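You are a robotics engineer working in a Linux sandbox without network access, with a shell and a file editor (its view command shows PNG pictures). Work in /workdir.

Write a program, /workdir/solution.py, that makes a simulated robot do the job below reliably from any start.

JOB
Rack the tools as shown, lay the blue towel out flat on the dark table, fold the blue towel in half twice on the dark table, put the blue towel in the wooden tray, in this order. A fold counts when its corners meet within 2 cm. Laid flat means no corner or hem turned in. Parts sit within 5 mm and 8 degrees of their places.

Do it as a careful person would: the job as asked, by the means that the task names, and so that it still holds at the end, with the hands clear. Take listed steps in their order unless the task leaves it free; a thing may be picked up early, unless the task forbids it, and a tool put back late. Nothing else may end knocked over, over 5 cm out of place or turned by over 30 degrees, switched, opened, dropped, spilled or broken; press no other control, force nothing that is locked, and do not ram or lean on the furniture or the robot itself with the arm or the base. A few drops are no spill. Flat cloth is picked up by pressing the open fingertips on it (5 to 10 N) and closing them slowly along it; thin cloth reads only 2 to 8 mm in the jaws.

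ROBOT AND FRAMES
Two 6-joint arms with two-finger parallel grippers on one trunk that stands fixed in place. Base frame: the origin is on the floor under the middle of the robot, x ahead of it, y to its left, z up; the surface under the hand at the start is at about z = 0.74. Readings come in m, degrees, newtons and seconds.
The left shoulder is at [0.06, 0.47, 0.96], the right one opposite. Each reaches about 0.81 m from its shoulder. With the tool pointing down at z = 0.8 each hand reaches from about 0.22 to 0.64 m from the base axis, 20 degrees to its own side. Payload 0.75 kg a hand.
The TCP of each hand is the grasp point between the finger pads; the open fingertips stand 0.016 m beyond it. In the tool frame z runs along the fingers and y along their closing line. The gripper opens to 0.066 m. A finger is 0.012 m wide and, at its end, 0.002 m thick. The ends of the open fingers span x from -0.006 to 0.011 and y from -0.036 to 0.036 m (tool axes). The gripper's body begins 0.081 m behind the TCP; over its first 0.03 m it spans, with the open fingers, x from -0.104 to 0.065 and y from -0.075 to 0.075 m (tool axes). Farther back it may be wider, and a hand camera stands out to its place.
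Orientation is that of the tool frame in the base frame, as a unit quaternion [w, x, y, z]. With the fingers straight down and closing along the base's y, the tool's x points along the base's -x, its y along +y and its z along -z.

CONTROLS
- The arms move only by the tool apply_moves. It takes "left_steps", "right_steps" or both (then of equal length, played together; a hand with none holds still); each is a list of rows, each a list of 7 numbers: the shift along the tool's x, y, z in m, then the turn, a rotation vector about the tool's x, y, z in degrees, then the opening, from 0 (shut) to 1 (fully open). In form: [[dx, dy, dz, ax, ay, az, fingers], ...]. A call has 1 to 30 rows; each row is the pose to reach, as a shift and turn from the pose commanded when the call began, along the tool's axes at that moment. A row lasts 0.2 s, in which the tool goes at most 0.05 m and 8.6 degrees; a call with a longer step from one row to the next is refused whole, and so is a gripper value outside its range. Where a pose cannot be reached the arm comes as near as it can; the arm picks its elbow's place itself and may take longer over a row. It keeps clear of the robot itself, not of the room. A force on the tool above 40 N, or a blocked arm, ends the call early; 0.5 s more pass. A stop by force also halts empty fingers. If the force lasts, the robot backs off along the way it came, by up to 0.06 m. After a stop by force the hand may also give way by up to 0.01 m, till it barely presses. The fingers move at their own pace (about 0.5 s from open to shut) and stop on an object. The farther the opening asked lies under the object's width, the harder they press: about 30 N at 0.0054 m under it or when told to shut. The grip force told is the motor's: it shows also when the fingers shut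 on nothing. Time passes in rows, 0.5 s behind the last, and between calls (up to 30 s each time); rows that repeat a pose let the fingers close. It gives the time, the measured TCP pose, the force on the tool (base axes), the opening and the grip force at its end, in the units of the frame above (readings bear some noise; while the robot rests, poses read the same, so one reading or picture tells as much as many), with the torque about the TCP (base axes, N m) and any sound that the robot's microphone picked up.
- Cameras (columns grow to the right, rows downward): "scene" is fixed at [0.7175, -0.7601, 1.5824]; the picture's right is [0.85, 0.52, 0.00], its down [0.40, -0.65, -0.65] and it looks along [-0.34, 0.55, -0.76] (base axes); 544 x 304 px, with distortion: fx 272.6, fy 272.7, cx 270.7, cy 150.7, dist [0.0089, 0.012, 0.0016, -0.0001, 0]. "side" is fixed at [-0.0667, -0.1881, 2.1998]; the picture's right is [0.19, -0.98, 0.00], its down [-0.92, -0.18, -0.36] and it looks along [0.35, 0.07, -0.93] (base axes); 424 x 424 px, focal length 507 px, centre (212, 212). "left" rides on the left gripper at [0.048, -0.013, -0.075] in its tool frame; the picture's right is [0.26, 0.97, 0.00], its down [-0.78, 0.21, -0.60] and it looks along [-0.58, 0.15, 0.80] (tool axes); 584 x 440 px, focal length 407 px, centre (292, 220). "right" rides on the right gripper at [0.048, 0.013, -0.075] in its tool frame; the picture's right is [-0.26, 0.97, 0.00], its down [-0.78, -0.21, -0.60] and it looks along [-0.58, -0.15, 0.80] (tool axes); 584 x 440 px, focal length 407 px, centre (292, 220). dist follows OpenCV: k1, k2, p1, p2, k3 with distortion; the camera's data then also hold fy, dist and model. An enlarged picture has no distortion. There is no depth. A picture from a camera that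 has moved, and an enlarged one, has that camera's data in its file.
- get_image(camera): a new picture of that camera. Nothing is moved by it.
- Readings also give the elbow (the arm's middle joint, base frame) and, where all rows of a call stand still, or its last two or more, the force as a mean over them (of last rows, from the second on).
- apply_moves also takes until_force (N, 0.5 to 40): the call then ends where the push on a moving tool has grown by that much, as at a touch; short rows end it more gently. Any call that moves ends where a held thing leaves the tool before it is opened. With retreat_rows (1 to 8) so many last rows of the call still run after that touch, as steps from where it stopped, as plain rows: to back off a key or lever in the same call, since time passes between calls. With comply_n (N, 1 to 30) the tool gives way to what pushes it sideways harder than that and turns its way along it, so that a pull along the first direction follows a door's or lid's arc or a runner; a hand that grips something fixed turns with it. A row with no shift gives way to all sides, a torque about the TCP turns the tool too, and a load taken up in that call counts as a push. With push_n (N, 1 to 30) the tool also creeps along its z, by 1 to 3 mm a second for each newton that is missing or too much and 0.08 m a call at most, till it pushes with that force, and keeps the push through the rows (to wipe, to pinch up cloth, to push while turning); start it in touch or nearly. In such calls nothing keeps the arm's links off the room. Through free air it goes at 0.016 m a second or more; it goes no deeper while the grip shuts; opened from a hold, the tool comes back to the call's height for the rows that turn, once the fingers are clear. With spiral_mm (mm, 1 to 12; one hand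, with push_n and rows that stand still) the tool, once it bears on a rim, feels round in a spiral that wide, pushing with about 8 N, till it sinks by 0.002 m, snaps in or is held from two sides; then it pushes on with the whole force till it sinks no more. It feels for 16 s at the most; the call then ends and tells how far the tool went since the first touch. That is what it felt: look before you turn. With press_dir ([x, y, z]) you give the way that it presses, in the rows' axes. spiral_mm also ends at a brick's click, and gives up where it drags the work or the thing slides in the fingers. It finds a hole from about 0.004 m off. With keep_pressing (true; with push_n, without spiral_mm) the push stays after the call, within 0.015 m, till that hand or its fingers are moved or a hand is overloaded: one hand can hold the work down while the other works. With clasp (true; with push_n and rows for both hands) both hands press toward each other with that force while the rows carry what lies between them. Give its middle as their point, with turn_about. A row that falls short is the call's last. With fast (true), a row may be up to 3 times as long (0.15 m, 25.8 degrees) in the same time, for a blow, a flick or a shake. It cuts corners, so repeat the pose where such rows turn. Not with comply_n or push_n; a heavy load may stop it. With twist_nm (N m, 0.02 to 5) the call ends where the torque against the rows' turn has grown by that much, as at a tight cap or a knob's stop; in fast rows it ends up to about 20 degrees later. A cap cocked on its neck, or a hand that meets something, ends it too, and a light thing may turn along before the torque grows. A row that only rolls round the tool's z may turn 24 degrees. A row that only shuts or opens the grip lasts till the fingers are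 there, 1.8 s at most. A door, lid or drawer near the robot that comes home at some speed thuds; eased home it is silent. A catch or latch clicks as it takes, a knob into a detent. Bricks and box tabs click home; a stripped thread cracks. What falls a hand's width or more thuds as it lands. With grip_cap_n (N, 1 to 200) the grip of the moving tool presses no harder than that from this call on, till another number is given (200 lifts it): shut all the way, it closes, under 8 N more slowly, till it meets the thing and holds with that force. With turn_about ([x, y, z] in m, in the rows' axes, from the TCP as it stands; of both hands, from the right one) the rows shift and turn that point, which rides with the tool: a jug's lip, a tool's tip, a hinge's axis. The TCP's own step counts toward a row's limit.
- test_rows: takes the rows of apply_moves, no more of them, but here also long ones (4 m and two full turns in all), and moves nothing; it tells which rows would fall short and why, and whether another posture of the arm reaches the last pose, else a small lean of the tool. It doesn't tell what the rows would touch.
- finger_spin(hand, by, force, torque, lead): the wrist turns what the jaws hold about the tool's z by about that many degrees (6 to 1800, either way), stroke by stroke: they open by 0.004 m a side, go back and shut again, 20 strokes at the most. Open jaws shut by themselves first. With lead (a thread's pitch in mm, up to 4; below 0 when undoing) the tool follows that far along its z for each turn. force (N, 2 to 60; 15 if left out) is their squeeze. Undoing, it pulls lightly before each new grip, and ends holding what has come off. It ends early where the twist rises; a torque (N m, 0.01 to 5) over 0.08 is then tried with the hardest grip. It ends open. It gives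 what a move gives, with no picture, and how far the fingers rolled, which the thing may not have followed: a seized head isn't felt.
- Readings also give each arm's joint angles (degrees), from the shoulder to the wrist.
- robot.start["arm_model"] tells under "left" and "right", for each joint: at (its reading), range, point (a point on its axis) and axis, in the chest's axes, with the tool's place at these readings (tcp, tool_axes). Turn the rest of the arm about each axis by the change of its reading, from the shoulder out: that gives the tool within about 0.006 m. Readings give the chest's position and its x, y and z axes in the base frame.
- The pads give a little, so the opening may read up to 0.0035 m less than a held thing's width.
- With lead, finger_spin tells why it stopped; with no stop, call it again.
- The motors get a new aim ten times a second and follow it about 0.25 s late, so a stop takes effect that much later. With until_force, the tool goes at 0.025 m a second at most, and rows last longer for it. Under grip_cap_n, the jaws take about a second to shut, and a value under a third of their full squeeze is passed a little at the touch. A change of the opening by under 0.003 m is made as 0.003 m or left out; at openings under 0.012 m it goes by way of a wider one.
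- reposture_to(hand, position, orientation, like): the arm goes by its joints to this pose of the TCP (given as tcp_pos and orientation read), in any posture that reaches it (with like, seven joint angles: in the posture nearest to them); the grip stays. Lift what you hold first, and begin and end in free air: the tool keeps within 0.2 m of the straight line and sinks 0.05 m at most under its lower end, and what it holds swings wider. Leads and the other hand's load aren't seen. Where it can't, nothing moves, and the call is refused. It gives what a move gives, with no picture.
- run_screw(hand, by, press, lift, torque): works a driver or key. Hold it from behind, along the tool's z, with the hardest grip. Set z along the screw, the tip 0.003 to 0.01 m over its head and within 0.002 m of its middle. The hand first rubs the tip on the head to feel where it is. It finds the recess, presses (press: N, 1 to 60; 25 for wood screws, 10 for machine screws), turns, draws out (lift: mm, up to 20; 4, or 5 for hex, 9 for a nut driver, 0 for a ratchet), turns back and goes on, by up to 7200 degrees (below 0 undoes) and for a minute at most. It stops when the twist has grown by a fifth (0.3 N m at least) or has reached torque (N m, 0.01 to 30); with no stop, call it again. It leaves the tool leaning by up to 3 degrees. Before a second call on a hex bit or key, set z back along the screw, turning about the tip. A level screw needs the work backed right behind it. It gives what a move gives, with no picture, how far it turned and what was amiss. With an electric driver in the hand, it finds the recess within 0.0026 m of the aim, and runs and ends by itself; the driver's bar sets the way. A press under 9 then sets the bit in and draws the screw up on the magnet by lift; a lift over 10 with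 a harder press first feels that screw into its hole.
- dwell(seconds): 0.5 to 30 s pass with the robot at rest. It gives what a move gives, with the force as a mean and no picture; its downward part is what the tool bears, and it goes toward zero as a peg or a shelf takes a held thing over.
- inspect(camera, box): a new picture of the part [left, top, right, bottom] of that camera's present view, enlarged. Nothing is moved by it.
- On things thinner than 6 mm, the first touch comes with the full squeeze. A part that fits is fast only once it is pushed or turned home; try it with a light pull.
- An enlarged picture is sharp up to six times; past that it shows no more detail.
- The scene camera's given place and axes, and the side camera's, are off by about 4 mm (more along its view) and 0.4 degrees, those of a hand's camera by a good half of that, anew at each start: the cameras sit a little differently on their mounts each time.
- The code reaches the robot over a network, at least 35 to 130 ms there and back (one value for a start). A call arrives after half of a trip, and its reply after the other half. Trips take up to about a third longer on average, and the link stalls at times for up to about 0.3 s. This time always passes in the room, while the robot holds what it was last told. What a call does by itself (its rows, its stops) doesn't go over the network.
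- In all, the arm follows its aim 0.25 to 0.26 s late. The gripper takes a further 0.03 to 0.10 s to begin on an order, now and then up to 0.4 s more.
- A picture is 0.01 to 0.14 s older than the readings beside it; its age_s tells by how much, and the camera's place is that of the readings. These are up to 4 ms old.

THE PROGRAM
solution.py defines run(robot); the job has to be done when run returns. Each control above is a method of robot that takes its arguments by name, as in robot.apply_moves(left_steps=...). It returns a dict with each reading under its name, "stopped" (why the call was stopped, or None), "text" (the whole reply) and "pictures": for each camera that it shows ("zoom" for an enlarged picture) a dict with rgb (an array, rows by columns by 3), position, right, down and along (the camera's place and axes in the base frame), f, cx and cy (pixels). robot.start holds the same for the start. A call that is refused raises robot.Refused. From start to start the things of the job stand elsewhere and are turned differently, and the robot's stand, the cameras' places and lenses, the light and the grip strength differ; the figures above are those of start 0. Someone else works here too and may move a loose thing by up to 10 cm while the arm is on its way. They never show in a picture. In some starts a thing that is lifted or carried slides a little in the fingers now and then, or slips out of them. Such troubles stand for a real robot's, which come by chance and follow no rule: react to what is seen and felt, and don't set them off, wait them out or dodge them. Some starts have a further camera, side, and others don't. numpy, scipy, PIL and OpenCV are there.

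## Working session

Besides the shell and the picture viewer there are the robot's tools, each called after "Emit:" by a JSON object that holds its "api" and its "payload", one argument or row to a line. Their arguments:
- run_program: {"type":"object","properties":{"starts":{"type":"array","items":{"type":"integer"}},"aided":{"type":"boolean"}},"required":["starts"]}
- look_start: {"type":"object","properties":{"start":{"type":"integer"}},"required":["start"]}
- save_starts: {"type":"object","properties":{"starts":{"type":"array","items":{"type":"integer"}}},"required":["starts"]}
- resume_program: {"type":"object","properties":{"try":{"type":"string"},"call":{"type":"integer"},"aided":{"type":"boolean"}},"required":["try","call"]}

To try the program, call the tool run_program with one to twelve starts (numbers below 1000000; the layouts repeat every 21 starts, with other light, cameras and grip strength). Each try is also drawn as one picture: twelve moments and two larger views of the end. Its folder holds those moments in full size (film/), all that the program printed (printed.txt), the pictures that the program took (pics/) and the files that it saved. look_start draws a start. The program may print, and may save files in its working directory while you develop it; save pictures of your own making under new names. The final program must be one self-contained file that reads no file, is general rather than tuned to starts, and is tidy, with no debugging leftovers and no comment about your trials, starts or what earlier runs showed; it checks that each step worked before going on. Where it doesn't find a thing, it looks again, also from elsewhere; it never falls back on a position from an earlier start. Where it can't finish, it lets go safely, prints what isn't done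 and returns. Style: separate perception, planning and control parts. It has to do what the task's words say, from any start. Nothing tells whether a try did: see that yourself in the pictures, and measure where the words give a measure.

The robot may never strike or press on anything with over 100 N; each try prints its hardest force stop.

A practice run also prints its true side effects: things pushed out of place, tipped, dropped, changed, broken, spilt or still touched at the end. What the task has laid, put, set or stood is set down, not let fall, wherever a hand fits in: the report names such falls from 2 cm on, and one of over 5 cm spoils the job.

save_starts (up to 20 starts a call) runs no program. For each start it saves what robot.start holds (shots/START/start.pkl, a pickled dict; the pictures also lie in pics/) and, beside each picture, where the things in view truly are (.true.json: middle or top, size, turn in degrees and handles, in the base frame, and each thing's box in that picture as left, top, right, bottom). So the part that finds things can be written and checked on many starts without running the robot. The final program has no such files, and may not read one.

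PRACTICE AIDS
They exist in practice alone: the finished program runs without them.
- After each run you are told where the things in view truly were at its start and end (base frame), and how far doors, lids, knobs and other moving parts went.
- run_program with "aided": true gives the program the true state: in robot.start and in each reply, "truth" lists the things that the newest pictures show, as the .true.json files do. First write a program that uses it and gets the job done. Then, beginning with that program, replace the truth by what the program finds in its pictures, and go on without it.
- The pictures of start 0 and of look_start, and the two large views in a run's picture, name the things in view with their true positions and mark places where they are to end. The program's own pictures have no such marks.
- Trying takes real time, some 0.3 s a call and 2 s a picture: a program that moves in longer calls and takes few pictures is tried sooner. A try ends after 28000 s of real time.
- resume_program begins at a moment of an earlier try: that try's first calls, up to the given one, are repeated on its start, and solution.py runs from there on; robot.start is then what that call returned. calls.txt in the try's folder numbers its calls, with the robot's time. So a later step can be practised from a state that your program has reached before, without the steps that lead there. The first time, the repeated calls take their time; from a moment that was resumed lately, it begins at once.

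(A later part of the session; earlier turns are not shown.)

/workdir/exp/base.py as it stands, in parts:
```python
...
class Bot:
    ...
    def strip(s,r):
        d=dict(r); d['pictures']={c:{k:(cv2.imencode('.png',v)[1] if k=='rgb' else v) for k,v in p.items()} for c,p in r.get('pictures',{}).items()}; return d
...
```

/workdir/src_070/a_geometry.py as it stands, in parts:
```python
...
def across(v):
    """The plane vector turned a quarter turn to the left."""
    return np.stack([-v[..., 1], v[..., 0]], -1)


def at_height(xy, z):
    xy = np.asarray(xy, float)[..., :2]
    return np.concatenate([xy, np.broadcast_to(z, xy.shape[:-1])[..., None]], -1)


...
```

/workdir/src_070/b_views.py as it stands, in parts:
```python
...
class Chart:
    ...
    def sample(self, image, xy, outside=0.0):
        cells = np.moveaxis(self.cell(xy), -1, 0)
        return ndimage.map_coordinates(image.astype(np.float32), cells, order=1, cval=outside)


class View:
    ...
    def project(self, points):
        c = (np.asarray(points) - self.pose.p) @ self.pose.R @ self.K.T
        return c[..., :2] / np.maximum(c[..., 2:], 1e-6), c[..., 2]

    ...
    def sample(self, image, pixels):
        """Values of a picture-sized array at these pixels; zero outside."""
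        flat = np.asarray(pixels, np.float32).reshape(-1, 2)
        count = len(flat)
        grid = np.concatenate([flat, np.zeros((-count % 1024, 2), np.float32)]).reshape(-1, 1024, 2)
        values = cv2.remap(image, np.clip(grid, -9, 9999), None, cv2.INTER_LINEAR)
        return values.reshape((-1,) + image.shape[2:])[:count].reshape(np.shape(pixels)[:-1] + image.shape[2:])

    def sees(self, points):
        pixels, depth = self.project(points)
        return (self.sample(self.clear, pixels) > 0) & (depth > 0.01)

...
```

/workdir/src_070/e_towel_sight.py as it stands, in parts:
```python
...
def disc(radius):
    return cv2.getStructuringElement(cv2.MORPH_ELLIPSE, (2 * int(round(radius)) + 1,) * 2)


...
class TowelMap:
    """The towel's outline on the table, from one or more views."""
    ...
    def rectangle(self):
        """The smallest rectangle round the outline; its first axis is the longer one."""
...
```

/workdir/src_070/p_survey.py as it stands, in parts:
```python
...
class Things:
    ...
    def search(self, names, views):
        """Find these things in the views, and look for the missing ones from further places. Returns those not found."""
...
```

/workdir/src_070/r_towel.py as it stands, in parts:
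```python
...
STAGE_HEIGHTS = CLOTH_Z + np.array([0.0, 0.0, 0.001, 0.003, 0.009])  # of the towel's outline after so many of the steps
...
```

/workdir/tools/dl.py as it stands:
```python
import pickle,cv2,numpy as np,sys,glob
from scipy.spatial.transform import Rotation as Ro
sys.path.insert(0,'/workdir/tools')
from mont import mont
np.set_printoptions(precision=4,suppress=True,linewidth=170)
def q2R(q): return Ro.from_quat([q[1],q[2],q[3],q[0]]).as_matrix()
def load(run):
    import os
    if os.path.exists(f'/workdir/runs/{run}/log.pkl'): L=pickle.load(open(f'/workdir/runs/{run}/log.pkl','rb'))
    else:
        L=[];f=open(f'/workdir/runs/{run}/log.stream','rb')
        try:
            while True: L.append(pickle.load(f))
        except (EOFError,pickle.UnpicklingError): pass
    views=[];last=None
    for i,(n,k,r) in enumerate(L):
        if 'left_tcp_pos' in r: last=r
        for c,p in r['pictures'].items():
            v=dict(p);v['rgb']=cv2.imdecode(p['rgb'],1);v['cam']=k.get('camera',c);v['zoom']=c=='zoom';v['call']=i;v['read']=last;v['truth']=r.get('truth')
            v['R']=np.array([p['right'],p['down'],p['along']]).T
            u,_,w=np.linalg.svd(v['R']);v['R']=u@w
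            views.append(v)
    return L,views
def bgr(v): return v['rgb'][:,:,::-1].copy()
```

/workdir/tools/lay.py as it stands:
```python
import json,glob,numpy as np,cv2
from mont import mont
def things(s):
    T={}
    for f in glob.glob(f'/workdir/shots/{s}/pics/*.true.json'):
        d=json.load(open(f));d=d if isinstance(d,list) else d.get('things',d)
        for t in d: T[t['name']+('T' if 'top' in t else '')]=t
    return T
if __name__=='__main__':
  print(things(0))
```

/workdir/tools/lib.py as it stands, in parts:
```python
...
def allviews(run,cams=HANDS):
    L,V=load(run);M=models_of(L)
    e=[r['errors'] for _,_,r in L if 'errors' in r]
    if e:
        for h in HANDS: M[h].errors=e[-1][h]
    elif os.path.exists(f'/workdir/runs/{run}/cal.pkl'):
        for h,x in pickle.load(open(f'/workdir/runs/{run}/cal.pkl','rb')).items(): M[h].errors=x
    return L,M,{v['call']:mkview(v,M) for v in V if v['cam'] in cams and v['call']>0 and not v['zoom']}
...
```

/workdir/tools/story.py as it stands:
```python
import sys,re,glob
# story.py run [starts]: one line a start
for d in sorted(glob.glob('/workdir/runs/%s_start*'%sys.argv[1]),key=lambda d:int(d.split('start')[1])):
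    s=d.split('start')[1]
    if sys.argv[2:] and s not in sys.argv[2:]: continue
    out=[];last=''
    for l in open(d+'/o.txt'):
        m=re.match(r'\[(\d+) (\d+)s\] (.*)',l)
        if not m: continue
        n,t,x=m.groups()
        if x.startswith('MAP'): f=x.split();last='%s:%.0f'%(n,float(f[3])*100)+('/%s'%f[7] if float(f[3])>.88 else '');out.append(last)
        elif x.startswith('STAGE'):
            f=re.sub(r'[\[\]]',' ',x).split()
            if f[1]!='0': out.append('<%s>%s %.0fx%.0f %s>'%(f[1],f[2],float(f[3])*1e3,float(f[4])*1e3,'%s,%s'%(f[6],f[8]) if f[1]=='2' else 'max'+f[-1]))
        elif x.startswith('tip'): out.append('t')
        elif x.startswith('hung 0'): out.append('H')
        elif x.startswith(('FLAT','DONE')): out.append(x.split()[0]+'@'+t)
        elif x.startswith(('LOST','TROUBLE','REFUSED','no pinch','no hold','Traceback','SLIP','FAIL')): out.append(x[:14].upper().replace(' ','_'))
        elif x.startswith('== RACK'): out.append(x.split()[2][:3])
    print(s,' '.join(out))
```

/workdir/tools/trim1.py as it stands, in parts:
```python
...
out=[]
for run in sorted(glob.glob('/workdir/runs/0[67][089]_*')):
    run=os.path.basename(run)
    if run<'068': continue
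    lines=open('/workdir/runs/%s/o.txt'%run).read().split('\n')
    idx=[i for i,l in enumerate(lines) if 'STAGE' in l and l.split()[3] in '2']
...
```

View /workdir/view/a.png

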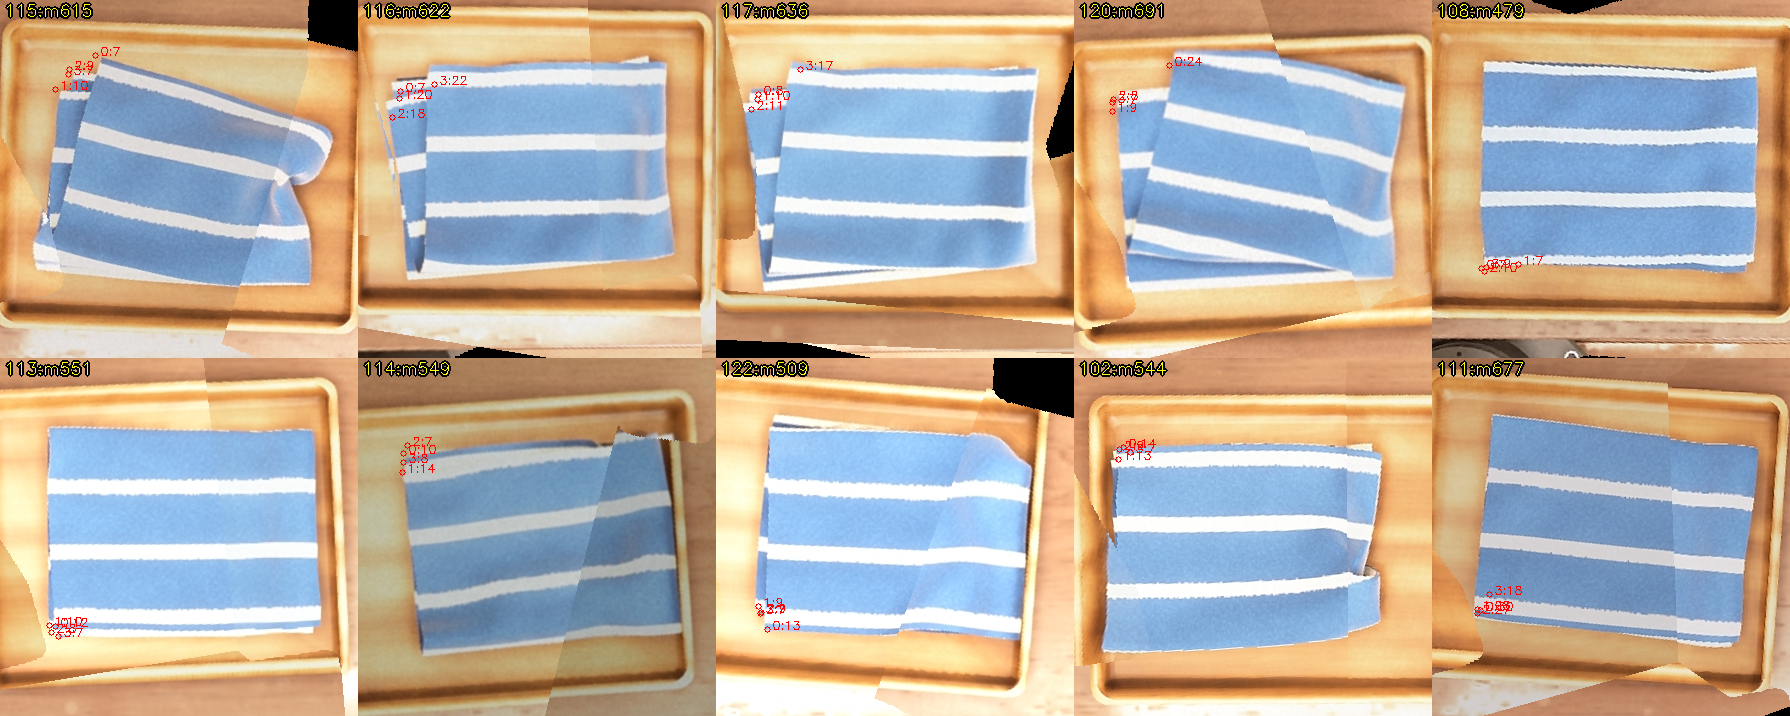

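```bash
cd /workdir/tools; cat > step.py <<'EOF'
from lib import *
def step_of(t,fold,z):
    box=t.rectangle();axis=box.axes[0]*np.sign(box.axes[0]@fold)
    end=box.centre-axis*box.size[0]/2
    depth,slant,side=np.meshgrid(np.arange(0.012,0.08,0.0005),np.arange(-0.3,0.31,0.025),np.linspace(-0.045,0.045,46),indexing='ij')
    spots=at_height(end+(depth+slant*side)[...,None]*axis+side[...,None]*across(axis),z)
    view=max(t.views,key=lambda v:v.sees(spots[::10,::6,::5]).mean()-.01*t.views.index(v))
    img=np.log(cv2.GaussianBlur(view.rgb.astype(np.float32),(0,0),0.7).sum(-1)+20)
    s=view.sample(img,view.project(spots)[0]);ok=(view.sees(spots)&(t.chart.sample(cv2.erode(t.mask.astype(np.uint8),disc(3)),spots)>.5))
    g=np.abs(s[4:]-s[:-4])*ok[4:]*ok[:-4]
    a=np.minimum(g,0.15).mean(-1);b=np.median(g,-1)
    r=[]
    for m in (a,b):
        k=np.unravel_index(np.argmax(m),m.shape);r.append('%.3f/%.3f@%d'%(m.max(),np.median(m),depth[2:-2][k][0]*1e3))
    return r
for run in sorted(glob.glob('/workdir/runs/0[67][089]_*')):
    run=os.path.basename(run)
    if run<'068': continue
    lines=open('/workdir/runs/%s/o.txt'%run).read().split('\n')
    idx=[i for i,l in enumerate(lines) if 'STAGE' in l and l.split()[3] in '34'][:4]
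    if not idx: continue
    L,M,V=allviews(run)
    for i in idx:
        m=[l for l in lines[:i] if ' MAP ' in l][-1];n=int(m[1:].split()[0]);k=int(m.split()[3]);made=int(lines[i].split()[3])
        vs=[V[c] for c in sorted(V) if c<=n][-k:];t=TowelMap(vs,STAGE_HEIGHTS[made])
        if not t.found: continue
        way=np.array([1.,0]) if made==3 else np.array([0,-1.])
        print(run[:3],run[9:],n,made,lines[i].split()[4],*step_of(t,way,STAGE_HEIGHTS[made]+.004),lines[i][lines[i].index('D01'):],flush=True)
EOF
time python step.py 2>&1 | tr -s ' ' | cut -c1-140
```

```text
068 101 628 3 3 0.038/0.007@13 0.015/0.005@13 D01 56 D23 7 D03 55 D12 5 max 60
068 101 660 3 0 0.103/0.008@18 0.254/0.006@14 D01 61 D23 14 D03 54 D12 5 max 66
068 102 509 3 3 0.017/0.011@49 0.015/0.007@28 D01 6 D23 6 D03 8 D12 4 max 9
068 102 544 4 4 0.012/0.008@69 0.012/0.006@61 D01 9 D23 8 D03 9 D12 8 max 12
068 103 616 3 0 0.088/0.016@44 0.109/0.008@45 D01 172 D23 118 D03 6 D12 57 max 172
068 104 662 3 3 0.026/0.007@13 0.010/0.005@21 D01 7 D23 11 D03 2 D12 5 max 12
068 104 695 3 3 0.100/0.008@16 0.109/0.006@15 D01 7 D23 20 D03 3 D12 13 max 20
068 104 726 3 3 0.118/0.009@15 0.166/0.006@15 D01 6 D23 28 D03 2 D12 22 max 28
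068 104 757 3 0 0.085/0.015@30 0.094/0.007@30 D01 7 D23 64 D03 4 D12 60 max 66
068 105 500 3 0 0.018/0.011@78 0.015/0.008@69 D01 15 D23 2 D03 12 D12 4 max 15
068 105 765 3 3 0.018/0.010@21 0.014/0.007@57 D01 18 D23 47 D03 7 D12 45 max 50
068 105 795 3 3 0.121/0.011@14 0.168/0.008@13 D01 21 D23 46 D03 7 D12 39 max 49
068 105 824 3 3 0.121/0.011@14 0.192/0.008@14 D01 22 D23 46 D03 6 D12 36 max 48
068 108 447 3 3 0.061/0.014@13 0.046/0.010@13 D01 99 D23 5 D03 3 D12 101 max 101
068 108 479 4 4 0.021/0.013@36 0.016/0.010@72 D01 26 D23 3 D03 4 D12 25 max 26
068 110 434 3 0 0.045/0.011@13 0.016/0.008@16 D01 97 D23 7 D03 101 D12 6 max 103
068 111 641 3 3 0.020/0.012@64 0.015/0.008@31 D01 7 D23 8 D03 12 D12 3 max 12
068 111 677 4 4 0.019/0.012@22 0.015/0.008@59 D01 3 D23 18 D03 17 D12 3 max 18
069 102 390 3 3 0.018/0.011@60 0.014/0.008@57 D01 4 D23 6 D03 5 D12 10 max 10
069 102 417 3 3 0.078/0.012@13 0.093/0.009@13 D01 13 D23 6 D03 5 D12 6 max 13
069 102 445 3 3 0.114/0.012@13 0.139/0.008@13 D01 13 D23 6 D03 4 D12 6 max 13
069 102 471 3 3 0.109/0.012@13 0.151/0.008@13 D01 13 D23 6 D03 4 D12 6 max 13
069 105 261 3 3 0.056/0.010@13 0.044/0.007@13 D01 37 D23 13 D03 24 D12 2 max 37
069 105 287 3 3 0.044/0.011@13 0.018/0.008@17 D01 36 D23 12 D03 24 D12 2 max 36
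069 105 315 3 3 0.048/0.011@13 0.020/0.008@13 D01 36 D23 12 D03 24 D12 2 max 36
069 105 342 3 3 0.071/0.014@28 0.073/0.010@28 D01 37 D23 26 D03 24 D12 3 max 38
069 110 404 3 3 0.131/0.012@14 0.192/0.009@14 D01 14 D23 28 D03 9 D12 13 max 28
069 110 432 3 3 0.133/0.013@13 0.217/0.009@13 D01 14 D23 28 D03 9 D12 13 max 28
069 110 459 3 3 0.069/0.030@25 0.046/0.014@26 D01 13 D23 64 D03 11 D12 52 max 65
069 110 489 3 3 0.059/0.027@23 0.036/0.013@24 D01 13 D23 64 D03 11 D12 51 max 64
070 113 516 3 3 0.014/0.009@29 0.012/0.006@41 D01 4 D23 16 D03 19 D12 7 max 23
070 113 551 4 4 0.014/0.009@31 0.012/0.006@48 D01 5 D23 6 D03 9 D12 5 max 10
070 114 516 3 3 0.017/0.011@66 0.015/0.008@60 D01 5 D23 19 D03 8 D12 16 max 19
070 114 549 4 4 0.017/0.010@60 0.014/0.008@31 D01 14 D23 12 D03 6 D12 21 max 21
070 115 555 3 3 0.033/0.012@13 0.017/0.008@65 D01 8 D23 11 D03 11 D12 5 max 16
070 115 582 3 3 0.017/0.012@48 0.015/0.008@58 D01 8 D23 11 D03 10 D12 5 max 16
070 115 615 4 4 0.144/0.014@16 0.294/0.010@17 D01 37 D23 4 D03 23 D12 17 max 37
070 116 588 3 3 0.014/0.009@40 0.012/0.006@70 D01 9 D23 10 D03 15 D12 2 max 15
070 116 622 4 4 0.132/0.011@24 0.174/0.008@24 D01 14 D23 38 D03 29 D12 14 max 38
070 117 603 3 3 0.029/0.009@13 0.011/0.006@44 D01 12 D23 12 D03 16 D12 3 max 16
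070 117 636 4 4 0.123/0.010@24 0.153/0.007@24 D01 5 D23 44 D03 35 D12 8 max 44
070 120 445 3 0 0.107/0.013@23 0.141/0.009@23 D01 3 D23 31 D03 58 D12 30 max 60
070 120 656 3 3 0.033/0.009@13 0.015/0.007@13 D01 15 D23 6 D03 9 D12 1 max 15
070 120 691 4 0 0.104/0.017@21 0.120/0.010@21 D01 53 D23 2 D03 51 D12 8 max 53
070 121 749 3 0 0.015/0.006@13 0.009/0.004@36 D01 12 D23 16 D03 4 D12 17 max 17
070 122 477 3 3 0.017/0.009@13 0.012/0.007@72 D01 10 D23 21 D03 20 D12 3 max 21
070 122 509 4 0 0.029/0.009@13 0.012/0.007@72 D01 18 D23 2 D03 13 D12 4 max 18
real	0m26.297s
user	0m25.658s
sys	0m1.044s
```

```bash
cd /workdir; python - <<'EOF'
import glob,re
for d in sorted(glob.glob('runs/06[5-9]_*')+glob.glob('runs/070_*')):
    L=open(d+'/o.txt').read().split('\n')
    for i,l in enumerate(L):
        if '] surface' in l:
            out=[]
            for m in L[i+1:]:
                if 'pinched' in m: out.append('P '+m.split('pinched')[1].strip())
                if '] ridge' in m: out.append('R '+' '.join(m.split('ridge')[1].split()[:4]))
                if 'STAGE' in m: out.append(' '.join(m.split()[2:5])+' '+m[m.index('D01'):]);break
            e=[x for x in L[:i] if re.search(r'\] edge (left|right)',x)][-1]
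            print(d[5:8],d[-3:],e.split()[3],re.findall(r'\[[^\]]*\]',e)[-2],' | '.join(out))
EOF
```

```text
067 t98 left [0, 33] P left 4.6/14 | R left 4.6/13 right 5.3/14 | STAGE 3 3 D01 8 D23 11 D03 11 D12 4 max 11
068 101 left [9, 39] P left 0.0/12 | P left 0.6/2 | P left 3.8/13 | R left 3.8/14 right 5.1/18 | STAGE 3 3 D01 56 D23 7 D03 55 D12 5 max 60
068 102 right [42, 9] P right 3.1/24 | R left 5.7/13 right 3.5/15 | STAGE 3 3 D01 6 D23 6 D03 8 D12 4 max 9
068 103 right [36, 3] P right 2.1/26 | R left 9.3/15 right 2.3/16 | STAGE 3 0 D01 172 D23 118 D03 6 D12 57 max 172
068 104 left [9, 42] P left 4.0/16 | R left 4.0/16 right 6.1/16 | STAGE 3 3 D01 7 D23 11 D03 2 D12 5 max 12
068 105 right [30, 0] P right 4.9/15 | R left 4.9/33 right 4.9/14 | STAGE 3 0 D01 15 D23 2 D03 12 D12 4 max 15
068 105 right [33, 0] P right 2.9/33 | R left 5.2/15 right 3.5/17 | STAGE 3 3 D01 18 D23 47 D03 7 D12 45 max 50
068 107 right [33, 0] P right 3.1/13 | R left 0.0/10 right 2.9/12 | R left 2.3/12 right 2.9/13 | R left 2.5/13 right 2.9/13 | STAGE 2 0 D01 8 D23 11 D03 333 D12 320 max 333
068 108 left [0, 33] P left 3.6/14 | R left 3.6/13 right 5.8/18 | STAGE 3 3 D01 99 D23 5 D03 3 D12 101 max 101
068 110 right [33, 3] P right 2.7/29 | R left 4.6/14 right 3.0/15 | STAGE 3 0 D01 97 D23 7 D03 101 D12 6 max 103
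068 111 left [0, 33] P left 3.6/27 | R left 4.2/17 right 6.0/14 | STAGE 3 3 D01 7 D23 8 D03 12 D12 3 max 12
069 100 right [33, 0] P right 2.8/14 | R left 5.4/17 right 2.8/13
069 102 right [33, 0] P right 4.6/14 | R left 5.5/14 right 4.6/14 | STAGE 3 3 D01 4 D23 6 D03 5 D12 10 max 10
069 105 right [30, 0] P right 4.1/14 | R left 4.1/18 right 3.8/13 | STAGE 3 3 D01 37 D23 13 D03 24 D12 2 max 37
069 109 left [0, 30] P left 2.9/16 | R left 2.2/15 right 2.7/18 | R left 2.2/15 right 1.5/18 | R left 2.2/15 right 1.9/17 | STAGE 2 0 D01 13 D23 25 D03 285 D12 251 max 285
069 110 right [36, 3] P right 3.0/27 | R left 4.6/28 right 3.4/15 | STAGE 3 3 D01 14 D23 28 D03 9 D12 13 max 28
070 113 left [6, 36] P left 4.3/10 | R left 3.2/16 right 0.0/0 | R left 3.2/17 right 4.3/17 | STAGE 3 3 D01 4 D23 16 D03 19 D12 7 max 23
070 114 right [42, 0] P right 3.8/14 | R left 5.2/14 right 3.7/14 | STAGE 3 3 D01 5 D23 19 D03 8 D12 16 max 19
070 115 right [45, 12] P right 3.0/30 | R left 4.8/17 right 3.3/17 | STAGE 3 3 D01 8 D23 11 D03 11 D12 5 max 16
070 116 right [33, 0] P right 3.7/14 | R left 4.8/22 right 3.6/14 | STAGE 3 3 D01 9 D23 10 D03 15 D12 2 max 15
070 117 right [33, 0] P right 3.3/14 | R left 4.4/17 right 3.3/14 | STAGE 3 3 D01 12 D23 12 D03 16 D12 3 max 16
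070 119 left [0, 30] P left 1.9/12 | R left 1.9/11 right 2.2/17 | R left 1.9/12 right 2.9/18 | R left 1.9/12 right 0.6/0 | STAGE 2 0 D01 7 D23 28 D03 257 D12 291 max 291
070 120 left [9, 42] P left 3.9/14 | R left 3.8/14 right 4.1/18 | STAGE 3 0 D01 3 D23 31 D03 58 D12 30 max 60
070 120 right [42, 12] P right 4.3/11 | R left 6.9/15 right 3.5/17 | STAGE 3 3 D01 15 D23 6 D03 9 D12 1 max 15
070 121 right [33, 0] P right 3.7/16 | R left 4.4/15 right 3.7/16 | STAGE 3 0 D01 12 D23 16 D03 4 D12 17 max 17
070 122 left [9, 42] P left 2.8/32 | R left 2.8/16 right 5.0/17 | STAGE 3 3 D01 10 D23 21 D03 20 D12 3 max 21
070 123 right [42, 9] P right 3.4/11 | R left 0.0/0 right 3.1/16 | R left 0.0/26 right 3.1/17 | R left 0.0/0 right 3.1/16 | STAGE 2 0 D01 6 D23 29 D03 305 D12 320 max 320
```

```bash
cd /workdir; cat tools/e.sh; grep -n "misfit\|\.gaps(\|is_folded\|FOLDED_S" -r src exp/dev*.py tools/csmoke.py tools/story.py | cut -c1-170; cat tools/csmoke.py | cut -c1-220
```

```text
#!/bin/bash
cd /workdir; PYTHONPATH=/workdir/tools:$PYTHONPATH python3 -c "from edit import *
import sys;exec(sys.stdin.read())"
src/e_towel_sight.py:8:FOLDED_SIZES = {1: np.array([0.379, 0.143]), 2: np.array([0.191, 0.143])}  # likewise, after so many true folds
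src/e_towel_sight.py:9:FOLDED_SPARE = {1: np.array([0.012, 0.018]), 2: np.array([0.015, 0.013])}  # by how much these may be exceeded
src/e_towel_sight.py:226:    def misfit(self, size):
src/e_towel_sight.py:229:        return max(np.abs(box.size - size).max(), self.gaps(box.centre + (square_rim(21) * box.size) @ box.axes).max())
src/e_towel_sight.py:237:        return max((1.0 - self.share()) / 0.045, self.misfit(FLAT_SIZE) / 0.0155)
src/e_towel_sight.py:239:    def is_folded(self, times, leeway):
src/e_towel_sight.py:241:        excess = self.rectangle().size - FOLDED_SIZES[times]
src/e_towel_sight.py:242:        return (excess < FOLDED_SPARE[times] + leeway).all() and self.misfit(FOLDED_SIZES[times]) < 0.023 + leeway
src/r_towel.py:95:        note('MAP', len(towel.views), 'share %.3f misfit %.4f un %.2f' % (towel.share(), towel.misfit(towel.rectangle().size), towel.unevenness()), towe
src/r_towel.py:539:        if self.made == 4 and towel.is_folded(2, leeway + 0.002) and towel.lies_in(self.find_tray()):
src/r_towel.py:541:        if self.made >= 3 and towel.is_folded(2, leeway) and abs(towel.rectangle().axes[0] @ AHEAD) > 0.8:
src/r_towel.py:543:        return 2 if self.made >= 2 and towel.is_folded(1, leeway) else 0
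src/r_towel.py:552:            note('STAGE', self.made, self.done, towel.rectangle().size, 'misfit %.4f' % towel.misfit(FOLDED_SIZES[1 + (self.made > 2)]), spread_of(self
import sys,os,time,traceback
from fake import Fake
from lay import things
import numpy as np
src=open('/workdir/solution.py').read()
for n in map(int,sys.argv[1:]) if len(sys.argv)>1 else range(21):
    d=f'/tmp/smoke_start{n}';os.makedirs(d,exist_ok=True);os.chdir(d)
    g={'__name__':'sol'};exec(compile(src,'solution.py','exec'),g);globals().update({k:v for k,v in g.items() if k not in ('__name__','sys','os','src','n')})
    g['TowelMap0']=g['TowelMap'];g["told"]=g["corners"]=g['spread_of']=g['corners_now']=lambda *r:'';g['way_to_stripe']=g['way_to_edge']=lambda *a:None;g['RIDGE_READING']=(0,1);g['stripe_gap']=lambda v:1
    class Syn(TowelMap):
        def __init__(s,c,size,ang):
            s.chart=chart=Chart((0.20,-0.90),(1.0,0.55),0.0015);P=chart.places();s.ax=turn(2,ang)[:2,:2].T;L=(P-c)@s.ax.T;s.views=[]
            s.mask=(np.abs(L)<np.array(size)/2).all(-1)&(P[...,0]>.258);s.seen=np.ones(chart.shape,bool);s.whiteness=((L[...,1]%.044)<.01)*1.*s.mask
            s.area=s.mask.sum()*chart.step**2;s.found=True;s.outline=chart.place(max(cv2.findContours(s.mask.astype(np.uint8),cv2.RETR_EXTERNAL,cv2.CHAIN_APPROX_NONE)[0],key=len)[:,0,::-1]);s.centre=P[s.mask].mean(0)
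        def stripes_near(s,p): return s.ax[0]
    class Blind:
        def __init__(s,*a): pass
        found=True;outline=np.array([[.47,0]])
        def edge_from(s,p,w): return p+.03*w
        def outer_corner(s,w): return np.array([.47,c[1]+w[1]*.185])
    g['TowelMap']=Blind
    F=Fake(n);b=Body(F);T=things(n%21);T.update(things(n%21+21) if n%21<19 else {});X=Things(b);b.room.wall_y=T['dark tableT']['top'][1]+.74
    for k in ('stand','tray','leaflet'):
        t=T.get(NAMES[k])
        if t and 'yaw' in t: X.put(k,Pose(at_height(t['centre'],TABLE_Z),turn(2,t['yaw'])))
    for k in PARTS: X.put(k,seat_of(k,X.poses))
    if 'spoon rest' in T: t=T['spoon rest'];b.room.solids['spoon rest']=[Solid(t['centre'],TABLE_Z+REST_TOP,(.05,.016),t['yaw'])]
    GAP=[1];play0=b.play
    def play(rows,*a,**k):
        gp=b.planners['left'].gap_to_other(*[rows.get(h,b.arms[h].command[None]) for h in HANDS]).min();GAP[0]=min(GAP[0],gp)
        if gp<.008 and os.environ.get("V"): print(round(gp,3),[x.name for x in traceback.extract_stack()][-6:-1])
        return play0(rows,*a,**k)
    b.play=play
    W=TowelWork(b,X);X.sight_again=lambda n:True;c=W.spot=plan_spot(b.planners,b.room);pk=plan_packet(b.planners,b.room);e=np.array([.445,c[1]]);out=[n,c.round(3),'crowd %.2f'%b.room.crowding(c[None],np.array([.1325,.182
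    def far():
        m=Syn(c,S,90);H=[h for h in m.hems_from_corners() if h.ends[0].place[0]>c[0]];m.hems_from_corners=lambda:H;m.hems_on_outline=lambda:[];return W.lay_by_hem(m)
    def wing(sg):
        m=Syn(c,S,90);a=np.array([.31,c[1]-sg*.07]);e=np.array([.52,c[1]+sg*.2]);w=unit(e-a);i=across(w)*-sg
        m.hems_from_corners=lambda:[Hem([Corner(a,unit(w+i),w,.5),Corner(e,unit(i-w),-w,2.)],length(e-a))];m.hems_on_outline=lambda:[];return W.lay_by_hem(m)
    def dbl():
        tip,way=plan_lane(b.planners,b.room);W.trailing_corner=lambda t,w:Corner(tip+.01*way,way,way,.5);W.lay_doubled(Syn(np.array(T['blue towel']['centre'][:2]),(.17,.14),20))
    def intray():
        tip,way=plan_lane(b.planners,b.room);W.trailing_corner=lambda t,w:Corner(tip+.01*way,way,way,.5);t=T['wooden tray'];W.lay_doubled(Syn(np.array(t['centre'][:2]),(.21,.16),t['yaw']))
    def tray(sg): g["PACKET_READING"]=(0,1);W.into_tray(Syn(pk-[.095,0],(.19,.14),5*sg))
    def cover():
        vs=W.views_round(c);ch=Chart(c-[.15,.2],c+[.15,.2],.004);out.append('cover %.3f'%np.max([v.coverage(ch,.742,.5)>0 for v in vs],0).mean())
    if os.environ.get('COV'):
        for vx,vy,vd,vp,vw in eval(os.environ['COV']):
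            g['VAR'].update(vx=vx,vy=vy,vd=vd,vp=vp,vw=vw);W.park(*HANDS);t=F.t
            vs=W.views_round(c);ch=Chart(c-[.16,.21],c+[.16,.21],.02);M=np.array([v.coverage(ch,.742,.5)>0 for v in vs]);print(n,(vx,vy,vd,vp,vw),len(vs),'cover %.3f both %.2f t %.0f'%(M.max(0).mean(),M.min(0).mean(),F.t
            if os.environ.get('V'):
                for r in (M[0]+2*M[-1])[::-1,::-1]: print(''.join('.LR#'[i] for i in r))
        continue
    for name,f in (('map',cover),('dbl',dbl),('w+',lambda:wing(1)),('w-',lambda:wing(-1)),('near',lambda:W.lay_by_hem(Syn(c,S,90))),('far',far),('pull',lambda:W.pull_in(Syn(c-[.11,0],S,90))),('f1',lambda:W.fold_sheet(Syn
                   ('f2',lambda:W.fold_strip(Syn(e-.068*AHEAD,(.37,.136),90))),('intray',intray),('t+',lambda:tray(1)),('t-',lambda:tray(-1))):
        t=F.t
        if os.environ.get('ONLY') and name not in os.environ['ONLY'].split(): continue
        try: W.park(*HANDS);GAP[0]=1;r=f();out.append('%s %.0f gap %.0f%s'%(name,F.t-t,GAP[0]*1e3,' FALSE' if r is False else ''))
        except Exception as ex:
            out.append('%s %r@%s'%(name,ex,[x.name for x in traceback.extract_tb(ex.__traceback__)][-3:]));b.set_grips(dict.fromkeys(HANDS,.06))
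            if not isinstance(ex,(Slip,Trouble)): traceback.print_exc(limit=-1);sys.exit()
    print(*out,[l.split()[1] for l in open('o.txt') if l.startswith(' way')],flush=True)
```

```bash
cd /workdir; for r in $(ls -d runs/0[3-7]*); do [ -f $r/o.txt ] && { n=$(grep -c "== RACK" $r/o.txt); [ $n -gt 0 ] && echo "${r:5} racks $n slips $(grep -c 'SLIP' $r/o.txt) left $(grep -c 'held thing left' $r/o.txt) fail $(grep -c FAIL $r/o.txt)"; }; done | awk '{n+=1; if ($5>0||$7>0||$9>0) print} END {print n}'; grep -h -B3 "SLIP" runs/06[89]*/o.txt runs/070*/o.txt | grep -E "SLIP|RACK" | cut -c1-200 | head -30
```

```text
034_start0 racks 6 slips 0 left 1 fail 0
034_start11 racks 1 slips 0 left 0 fail 1
034_start2 racks 6 slips 0 left 1 fail 0
034_start4 racks 4 slips 0 left 0 fail 1
034_start7 racks 4 slips 0 left 1 fail 1
037_start11 racks 1 slips 0 left 0 fail 1
037_start15 racks 5 slips 0 left 0 fail 1
037_start18 racks 4 slips 0 left 0 fail 1
037_start2 racks 3 slips 0 left 0 fail 1
037_start20 racks 6 slips 0 left 0 fail 1
037_start4 racks 4 slips 0 left 0 fail 1
037_start9 racks 5 slips 1 left 0 fail 1
038_start11 racks 2 slips 1 left 0 fail 0
038_start12 racks 2 slips 1 left 0 fail 1
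038_start13 racks 2 slips 0 left 0 fail 1
038_start15 racks 7 slips 2 left 1 fail 1
038_start18 racks 4 slips 0 left 0 fail 1
038_start3 racks 5 slips 1 left 0 fail 1
038_start4 racks 6 slips 1 left 0 fail 1
038_start9 racks 2 slips 0 left 0 fail 1
039_start11 racks 2 slips 0 left 0 fail 1
039_start12 racks 5 slips 1 left 0 fail 1
039_start13 racks 4 slips 0 left 0 fail 1
039_start3 racks 4 slips 0 left 0 fail 1
039_start7 racks 3 slips 1 left 0 fail 1
039_start9 racks 2 slips 0 left 0 fail 1
040_start11 racks 8 slips 2 left 2 fail 0
040_start12 racks 7 slips 1 left 0 fail 0
040_start13 racks 8 slips 2 left 0 fail 0
040_start18 racks 5 slips 0 left 0 fail 1
040_start4 racks 6 slips 0 left 0 fail 1
040_start6 racks 3 slips 0 left 0 fail 1
041_start4 racks 5 slips 0 left 0 fail 1
041_start49 racks 2 slips 1 left 1 fail 1
041_start61 racks 6 slips 0 left 0 fail 1
041_start77 racks 7 slips 1 left 0 fail 0
068_start101 racks 6 slips 0 left 1 fail 0
068_start103 racks 7 slips 1 left 0 fail 0
068_start108 racks 7 slips 1 left 0 fail 0
070_start114 racks 7 slips 1 left 0 fail 0
070_start117 racks 10 slips 5 left 0 fail 1
070_start118 racks 8 slips 3 left 1 fail 1
070_start119 racks 7 slips 0 left 1 fail 0
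070_start121 racks 8 slips 2 left 0 fail 0
75
[68 102s] == RACK strainer left 0.0 0.6 tilt 12
[70 107s] SLIP ~~~~~~~~~~^^^^^^^^^^^^^^^^^^^^^^^^^^^^^^^^^^^ 0.049 {'name': 'strainer top', 'centre': [0.508, 0.462, 0.764], 'size': [0.065, 0.065, 0.048], 'yaw': 24.0, 'tilt': 0, 'foot_top_z': [0.74,
[64 92s] == RACK strainer left -37.5 0.0 tilt 0
[68 97s] SLIP ~~~~~~~~~~^^^^^^^^^^^^^^^^^^^^^^^^^^^^^^^^^^^ 0.049 {'name': 'strainer top', 'centre': [0.453, 0.273, 0.764], 'size': [0.065, 0.065, 0.048], 'yaw': -154.0, 'tilt': 0, 'foot_top_z': [0.74
[67 96s] == RACK strainer left 15.0 1.3 tilt 18
[71 101s] SLIP ~~~~~~~~~~^^^^^^^^^^^^^^^^^^^^^^^^^^^^^^^^^^^ 0.0486 {'name': 'strainer top', 'centre': [0.37, 0.273, 0.764], 'size': [0.065, 0.065, 0.048], 'yaw': -107.0, 'tilt': 0, 'foot_top_z': [0.7
[257 295s] == RACK muddler left 0.0 2.5 tilt 42
[260 303s] SLIP ~~~~~~~~~~^^^^^^^^^^^^^^^^^^^^^^^^^^^^^^^^^^^ 0.0433 {'name': 'walnut muddler', 'centre': [0.54, 0.244, 0.816], 'size': [0.03, 0.03, 0.152], 'yaw': 4.0, 'tilt': 0, 'foot_top_z': [0.74,
[264 310s] == RACK muddler left 0.0 2.5 tilt 42
[268 316s] SLIP ~~~~~~~~~~^^^^^^^^^^^^^^^^^^^^^^^^^^^^^^^^^^^ 0.0429 {'name': 'walnut muddler', 'centre': [0.54, 0.244, 0.816], 'size': [0.03, 0.03, 0.152], 'yaw': 4.0, 'tilt': 0, 'foot_top_z': [0.74,
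[272 322s] == RACK muddler left 0.0 2.5 tilt 42
[274 328s] SLIP ~~~~~~~~~~^^^^^^^^^^^^^^^^^^^^^^^^^^^^^^^^^^^ 0.0429 {'name': 'walnut muddler', 'centre': [0.54, 0.244, 0.816], 'size': [0.03, 0.03, 0.152], 'yaw': 4.0, 'tilt': 0, 'foot_top_z': [0.74,
[278 334s] == RACK muddler left 0.0 2.5 tilt 42
[282 341s] SLIP ~~~~~~~~~~^^^^^^^^^^^^^^^^^^^^^^^^^^^^^^^^^^^ 0.0429 {'name': 'walnut muddler', 'centre': [0.54, 0.244, 0.816], 'size': [0.03, 0.03, 0.152], 'yaw': 4.0, 'tilt': 0, 'foot_top_z': [0.74,
[286 347s] == RACK muddler left 0.0 2.5 tilt 42
[290 354s] SLIP ~~~~~~~~~~^^^^^^^^^^^^^^^^^^^^^^^^^^^^^^^^^^^ 0.0429 {'name': 'walnut muddler', 'centre': [0.54, 0.244, 0.816], 'size': [0.03, 0.03, 0.152], 'yaw': 4.0, 'tilt': 0, 'foot_top_z': [0.74,
[27 26s] == RACK shaker left -15.0 0.7 tilt 12
[29 59s] SLIP ~~~~~~~~~~^^^^^^^^^^^^^^^^^^^^^^^^^^^^^^^^^^^ 0.066 {'name': 'small shaker', 'centre': [0.491, 0.388, 0.789], 'size': [0.06, 0.06, 0.098], 'yaw': -40.0, 'tilt': 0, 'foot_top_z': [0.74, 0
[155 188s] == RACK jigger left 0.0 11.4 tilt 54
[157 191s] SLIP ~~~~~~~~~~^^^^^^^^^^^^^^^^^^^^^^^^^^^^^^^^^^^ 0.0612 {'name': 'copper jigger', 'centre': [0.409, 0.472, 0.776], 'size': [0.044, 0.044, 0.073], 'yaw': 153.0, 'tilt': 0, 'foot_top_z': [0
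[187 226s] SLIP ~~~~~~~~~~~~~~~^^^^^^^^^^^^^^^^^^^^^^ 0.0 {'name': 'copper jigger', 'centre': [0.606, 0.133, 0.808], 'size': [0.044, 0.044, 0.073], 'yaw': 110.0, 'tilt': 0, 'foot_top_z': [0.772, 0.845
[198 225s] == RACK muddler left -37.5 2.9 tilt 48
[200 229s] SLIP ~~~~~~~~~~^^^^^^^^^^^^^^^^^^^^^^^^^^^^^^^^^^^ 0.0433 {'name': 'walnut muddler', 'centre': [0.588, 0.022, 0.816], 'size': [0.03, 0.03, 0.152], 'yaw': -55.0, 'tilt': 0, 'foot_top_z': [0.
[204 234s] == RACK muddler left -37.5 2.8 tilt 48
[206 238s] SLIP ~~~~~~~~~~^^^^^^^^^^^^^^^^^^^^^^^^^^^^^^^^^^^ 0.0429 {'name': 'walnut muddler', 'centre': [0.588, 0.022, 0.816], 'size': [0.03, 0.03, 0.152], 'yaw': -55.0, 'tilt': 0, 'foot_top_z': [0.
```

```bash
cd /workdir; grep -h -B1 "SLIP" runs/04[01]*/o.txt runs/06[89]*/o.txt runs/070*/o.txt | grep -E "sight" | cut -c1-100; echo; grep -h "sight muddler" runs/06[89]*/o.txt runs/070*/o.txt | awk '{printf "%s ",$5}'; echo; for r in 068_start101 070_start119 040_start11 041_start49; do echo == $r; grep -B4 -A3 "held thing left" runs/$r/o.txt | grep -v miss | cut -c1-220; done
```

```text
[29 54s] sight shaker 0.07 [11.4993 -0.832   0.    ]
[29 53s] sight shaker 0.08 [ 0.6929 -5.6895  0.    ]
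[253 292s] sight muddler 0.46 [-0.9089  1.8994  0.    ]
[29 57s] sight shaker 0.12 [-17.8872   6.3355   0.    ]
[70 107s] sight strainer 0.01 [4.5972 0.4128 0.    ]
[68 97s] sight strainer 0.09 [0.3628 3.3067 0.    ]
[71 101s] sight strainer 0.03 [ 1.3147 -1.2566  0.    ]
[260 303s] sight muddler 0.49 [-1.3584 -0.9672  0.    ]
[268 316s] sight muddler 0.46 [-0.775   0.0302  0.    ]
[274 328s] sight muddler 0.48 [-1.8161 -0.5901  0.    ]
[282 341s] sight muddler 0.48 [-1.0876 -0.3235  0.    ]
[290 354s] sight muddler 0.49 [-1.3832 -0.1485  0.    ]
[29 59s] sight shaker 0.11 [-3.4669 -1.6974  0.    ]
[157 191s] sight jigger 0.0 [-0.0006  0.0002  0.    ]
[200 229s] sight muddler 0.42 [-0.5921  0.2209  0.    ]
[206 238s] sight muddler 0.46 [0.2741 0.3452 0.    ]

0.52 0.58 1.04 1.04 0.86 0.94 0.75 0.79 0.96 0.89 0.74 0.79 0.7 0.73 0.76 0.92 1.0 0.99 0.69 0.69 0.76 0.88 1.0 0.94 0.77 0.78 0.93 0.95 0.68 0.75 0.72 0.75 0.58 0.73 0.49 0.53 0.46 0.48 0.5 0.48 0.5 0.49 0.6 0.67 0.72 0.71 0.63 0.68 0.42 0.46 0.5 0.54 0.97 0.96 0.94 0.91 
== 068_start101
[359 450s] pinched right 2.6/16
[368 470s] tip Corner(place=array([0.4049, 0.0041]), inward=array([ 0.4636, -0.8861]), long_edge=array([ 0.9568, -0.2907]), flaw=np.float64(0.3891626782765892)) 0.32737517834978225 [ 641 -215  742] [ 445 -100  747] [401 
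[377 488s] pressed [0.0013 0.0018 0.0002] right pos [425.3 -29.2 758.4] lag [ 0.5 -0.9  3. ] F [-0.8 -0.4  7.3] w 0.0563 0.1
[378 492s] pinched right 12.2/9
[380 494s]    ! {'stopped': 'stopped in row 4 (right hand): the held thing left the tool; the commanded pose is now the measured one'}
[380 494s] LOST
[388 503s] MAP 3 share 0.291 misfit 0.1108 un 15.75 [0.3336 0.1504] [np.float64(6.0), np.float64(0.5), np.float64(0.3), np.float64(2.6), np.float64(3.6)] [ 631 -205  743] [439 -92 744] [399 -23 743] [ 413 -127  741] open
[388 503s] hems []
== 070_start119
[688 913s] pressed [0.0023 0.0052 0.0038] right pos [481.5  68.6 759.7] lag [-0.4 -1.6  3. ] F [-4.3 -5.6  6.4] w 0.0554 0.0
[689 916s] pinched right 0.0/25
[695 923s] pressed [0.0047 0.0043 0.0027] right pos [483.9  67.7 758.6] lag [ 1.8 -2.9  3. ] F [-3.4 -5.3  6.2] w 0.0563 0.1
[696 927s] pinched right 1.9/33
[699 932s]    ! {'stopped': 'stopped in row 6 (right hand): the held thing left the tool; the commanded pose is now the measured one'}
[699 932s] LOST
[708 947s] MAP 3 share 0.243 misfit 0.0890 un 16.83 [0.2752 0.1444] [np.float64(2.2), np.float64(1.2), np.float64(2.7), np.float64(2.8), np.float64(3.3), np.float64(2.2)] [468  -6 741] [362  57 750] [249  65 728] [342   
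[714 961s] pressed [0.0037 0.0043 0.002 ] right pos [464.7   1.  759.8] lag [-1.9 -1.   3. ] F [-4.7 -5.1  6.8] w 0.0557 0.1
== 040_start11
[77 98s] gripped 0.0293 fit 0.57 [-0.1  0.  -1.7] est-true [ 3.9  5.4 -0. ] tilt 0.0/1
[79 100s] held 0.57 0.53 0.54
[80 103s]    ! {'stopped': 'stopped in row 6 (left hand): the held thing left the tool; the commanded pose is now the measured one'}
[80 103s] SLIP ~~~~~~~~~~~~~~~^^^^^^^^^^^^^^^^^^^^^^ 0.0 {'name': 'strainer top', 'centre': [0.552, 0.089, 0.764], 'size': [0.065, 0.065, 0.048], 'yaw': -108.0, 'tilt': 0, 'foot_top_z': [0.74, 0.788]}
[85 109s] seek strainer (np.float64(0.85), array([0.5566, 0.0931, 0.74  ]))
[85 109s] == RACK strainer left -37.5 1.2 tilt 24
--
[98 122s] gripped 0.0289 fit 0.51 [-0.7 -0.  -0.3] est-true [4.  4.6 0. ] tilt 0.0/0
[99 124s]    ! {'stopped': 'stopped in row 7 (left hand): the held thing left the tool; the commanded pose is now the measured one'}
[99 124s] SLIP ~~~~~~~~~~~~~~~^^^^^^^^^^^^^^^^^^^^^^ 0.0 {'name': 'strainer top', 'centre': [0.562, 0.1, 0.764], 'size': [0.065, 0.065, 0.048], 'yaw': -113.0, 'tilt': 0, 'foot_top_z': [0.74, 0.788]}
[104 131s] seek strainer (np.float64(0.8), array([0.5672, 0.105 , 0.74  ]))
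[104 131s] == RACK strainer left -37.5 1.2 tilt 24
== 041_start49
[78 104s] gripped 0.0290 fit 0.61 [-1.2 -0.   1.9] est-true [-1.  -2.5  0. ] tilt 0.0/0
[80 106s] held 0.61 0.56 0.67
[81 108s]    ! {'stopped': 'stopped in row 5 (left hand): the held thing left the tool; the commanded pose is now the measured one'}
[81 108s] SLIP ~~~~~~~~~~~~~~~^^^^^^^^^^^^^^^^^^^^^^ 0.0 {'name': 'strainer top', 'centre': [0.315, 0.251, 0.767], 'size': [0.065, 0.065, 0.048], 'yaw': -82.0, 'tilt': 138, 'foot_top_z': [0.719, 0.815]}
[86 115s] seek strainer (np.float64(0.15), array([0.5218, 0.3524, 0.74  ]))
[86 115s] seek strainer (np.float64(0.22), array([0.6724, 0.1486, 0.74  ]))
```

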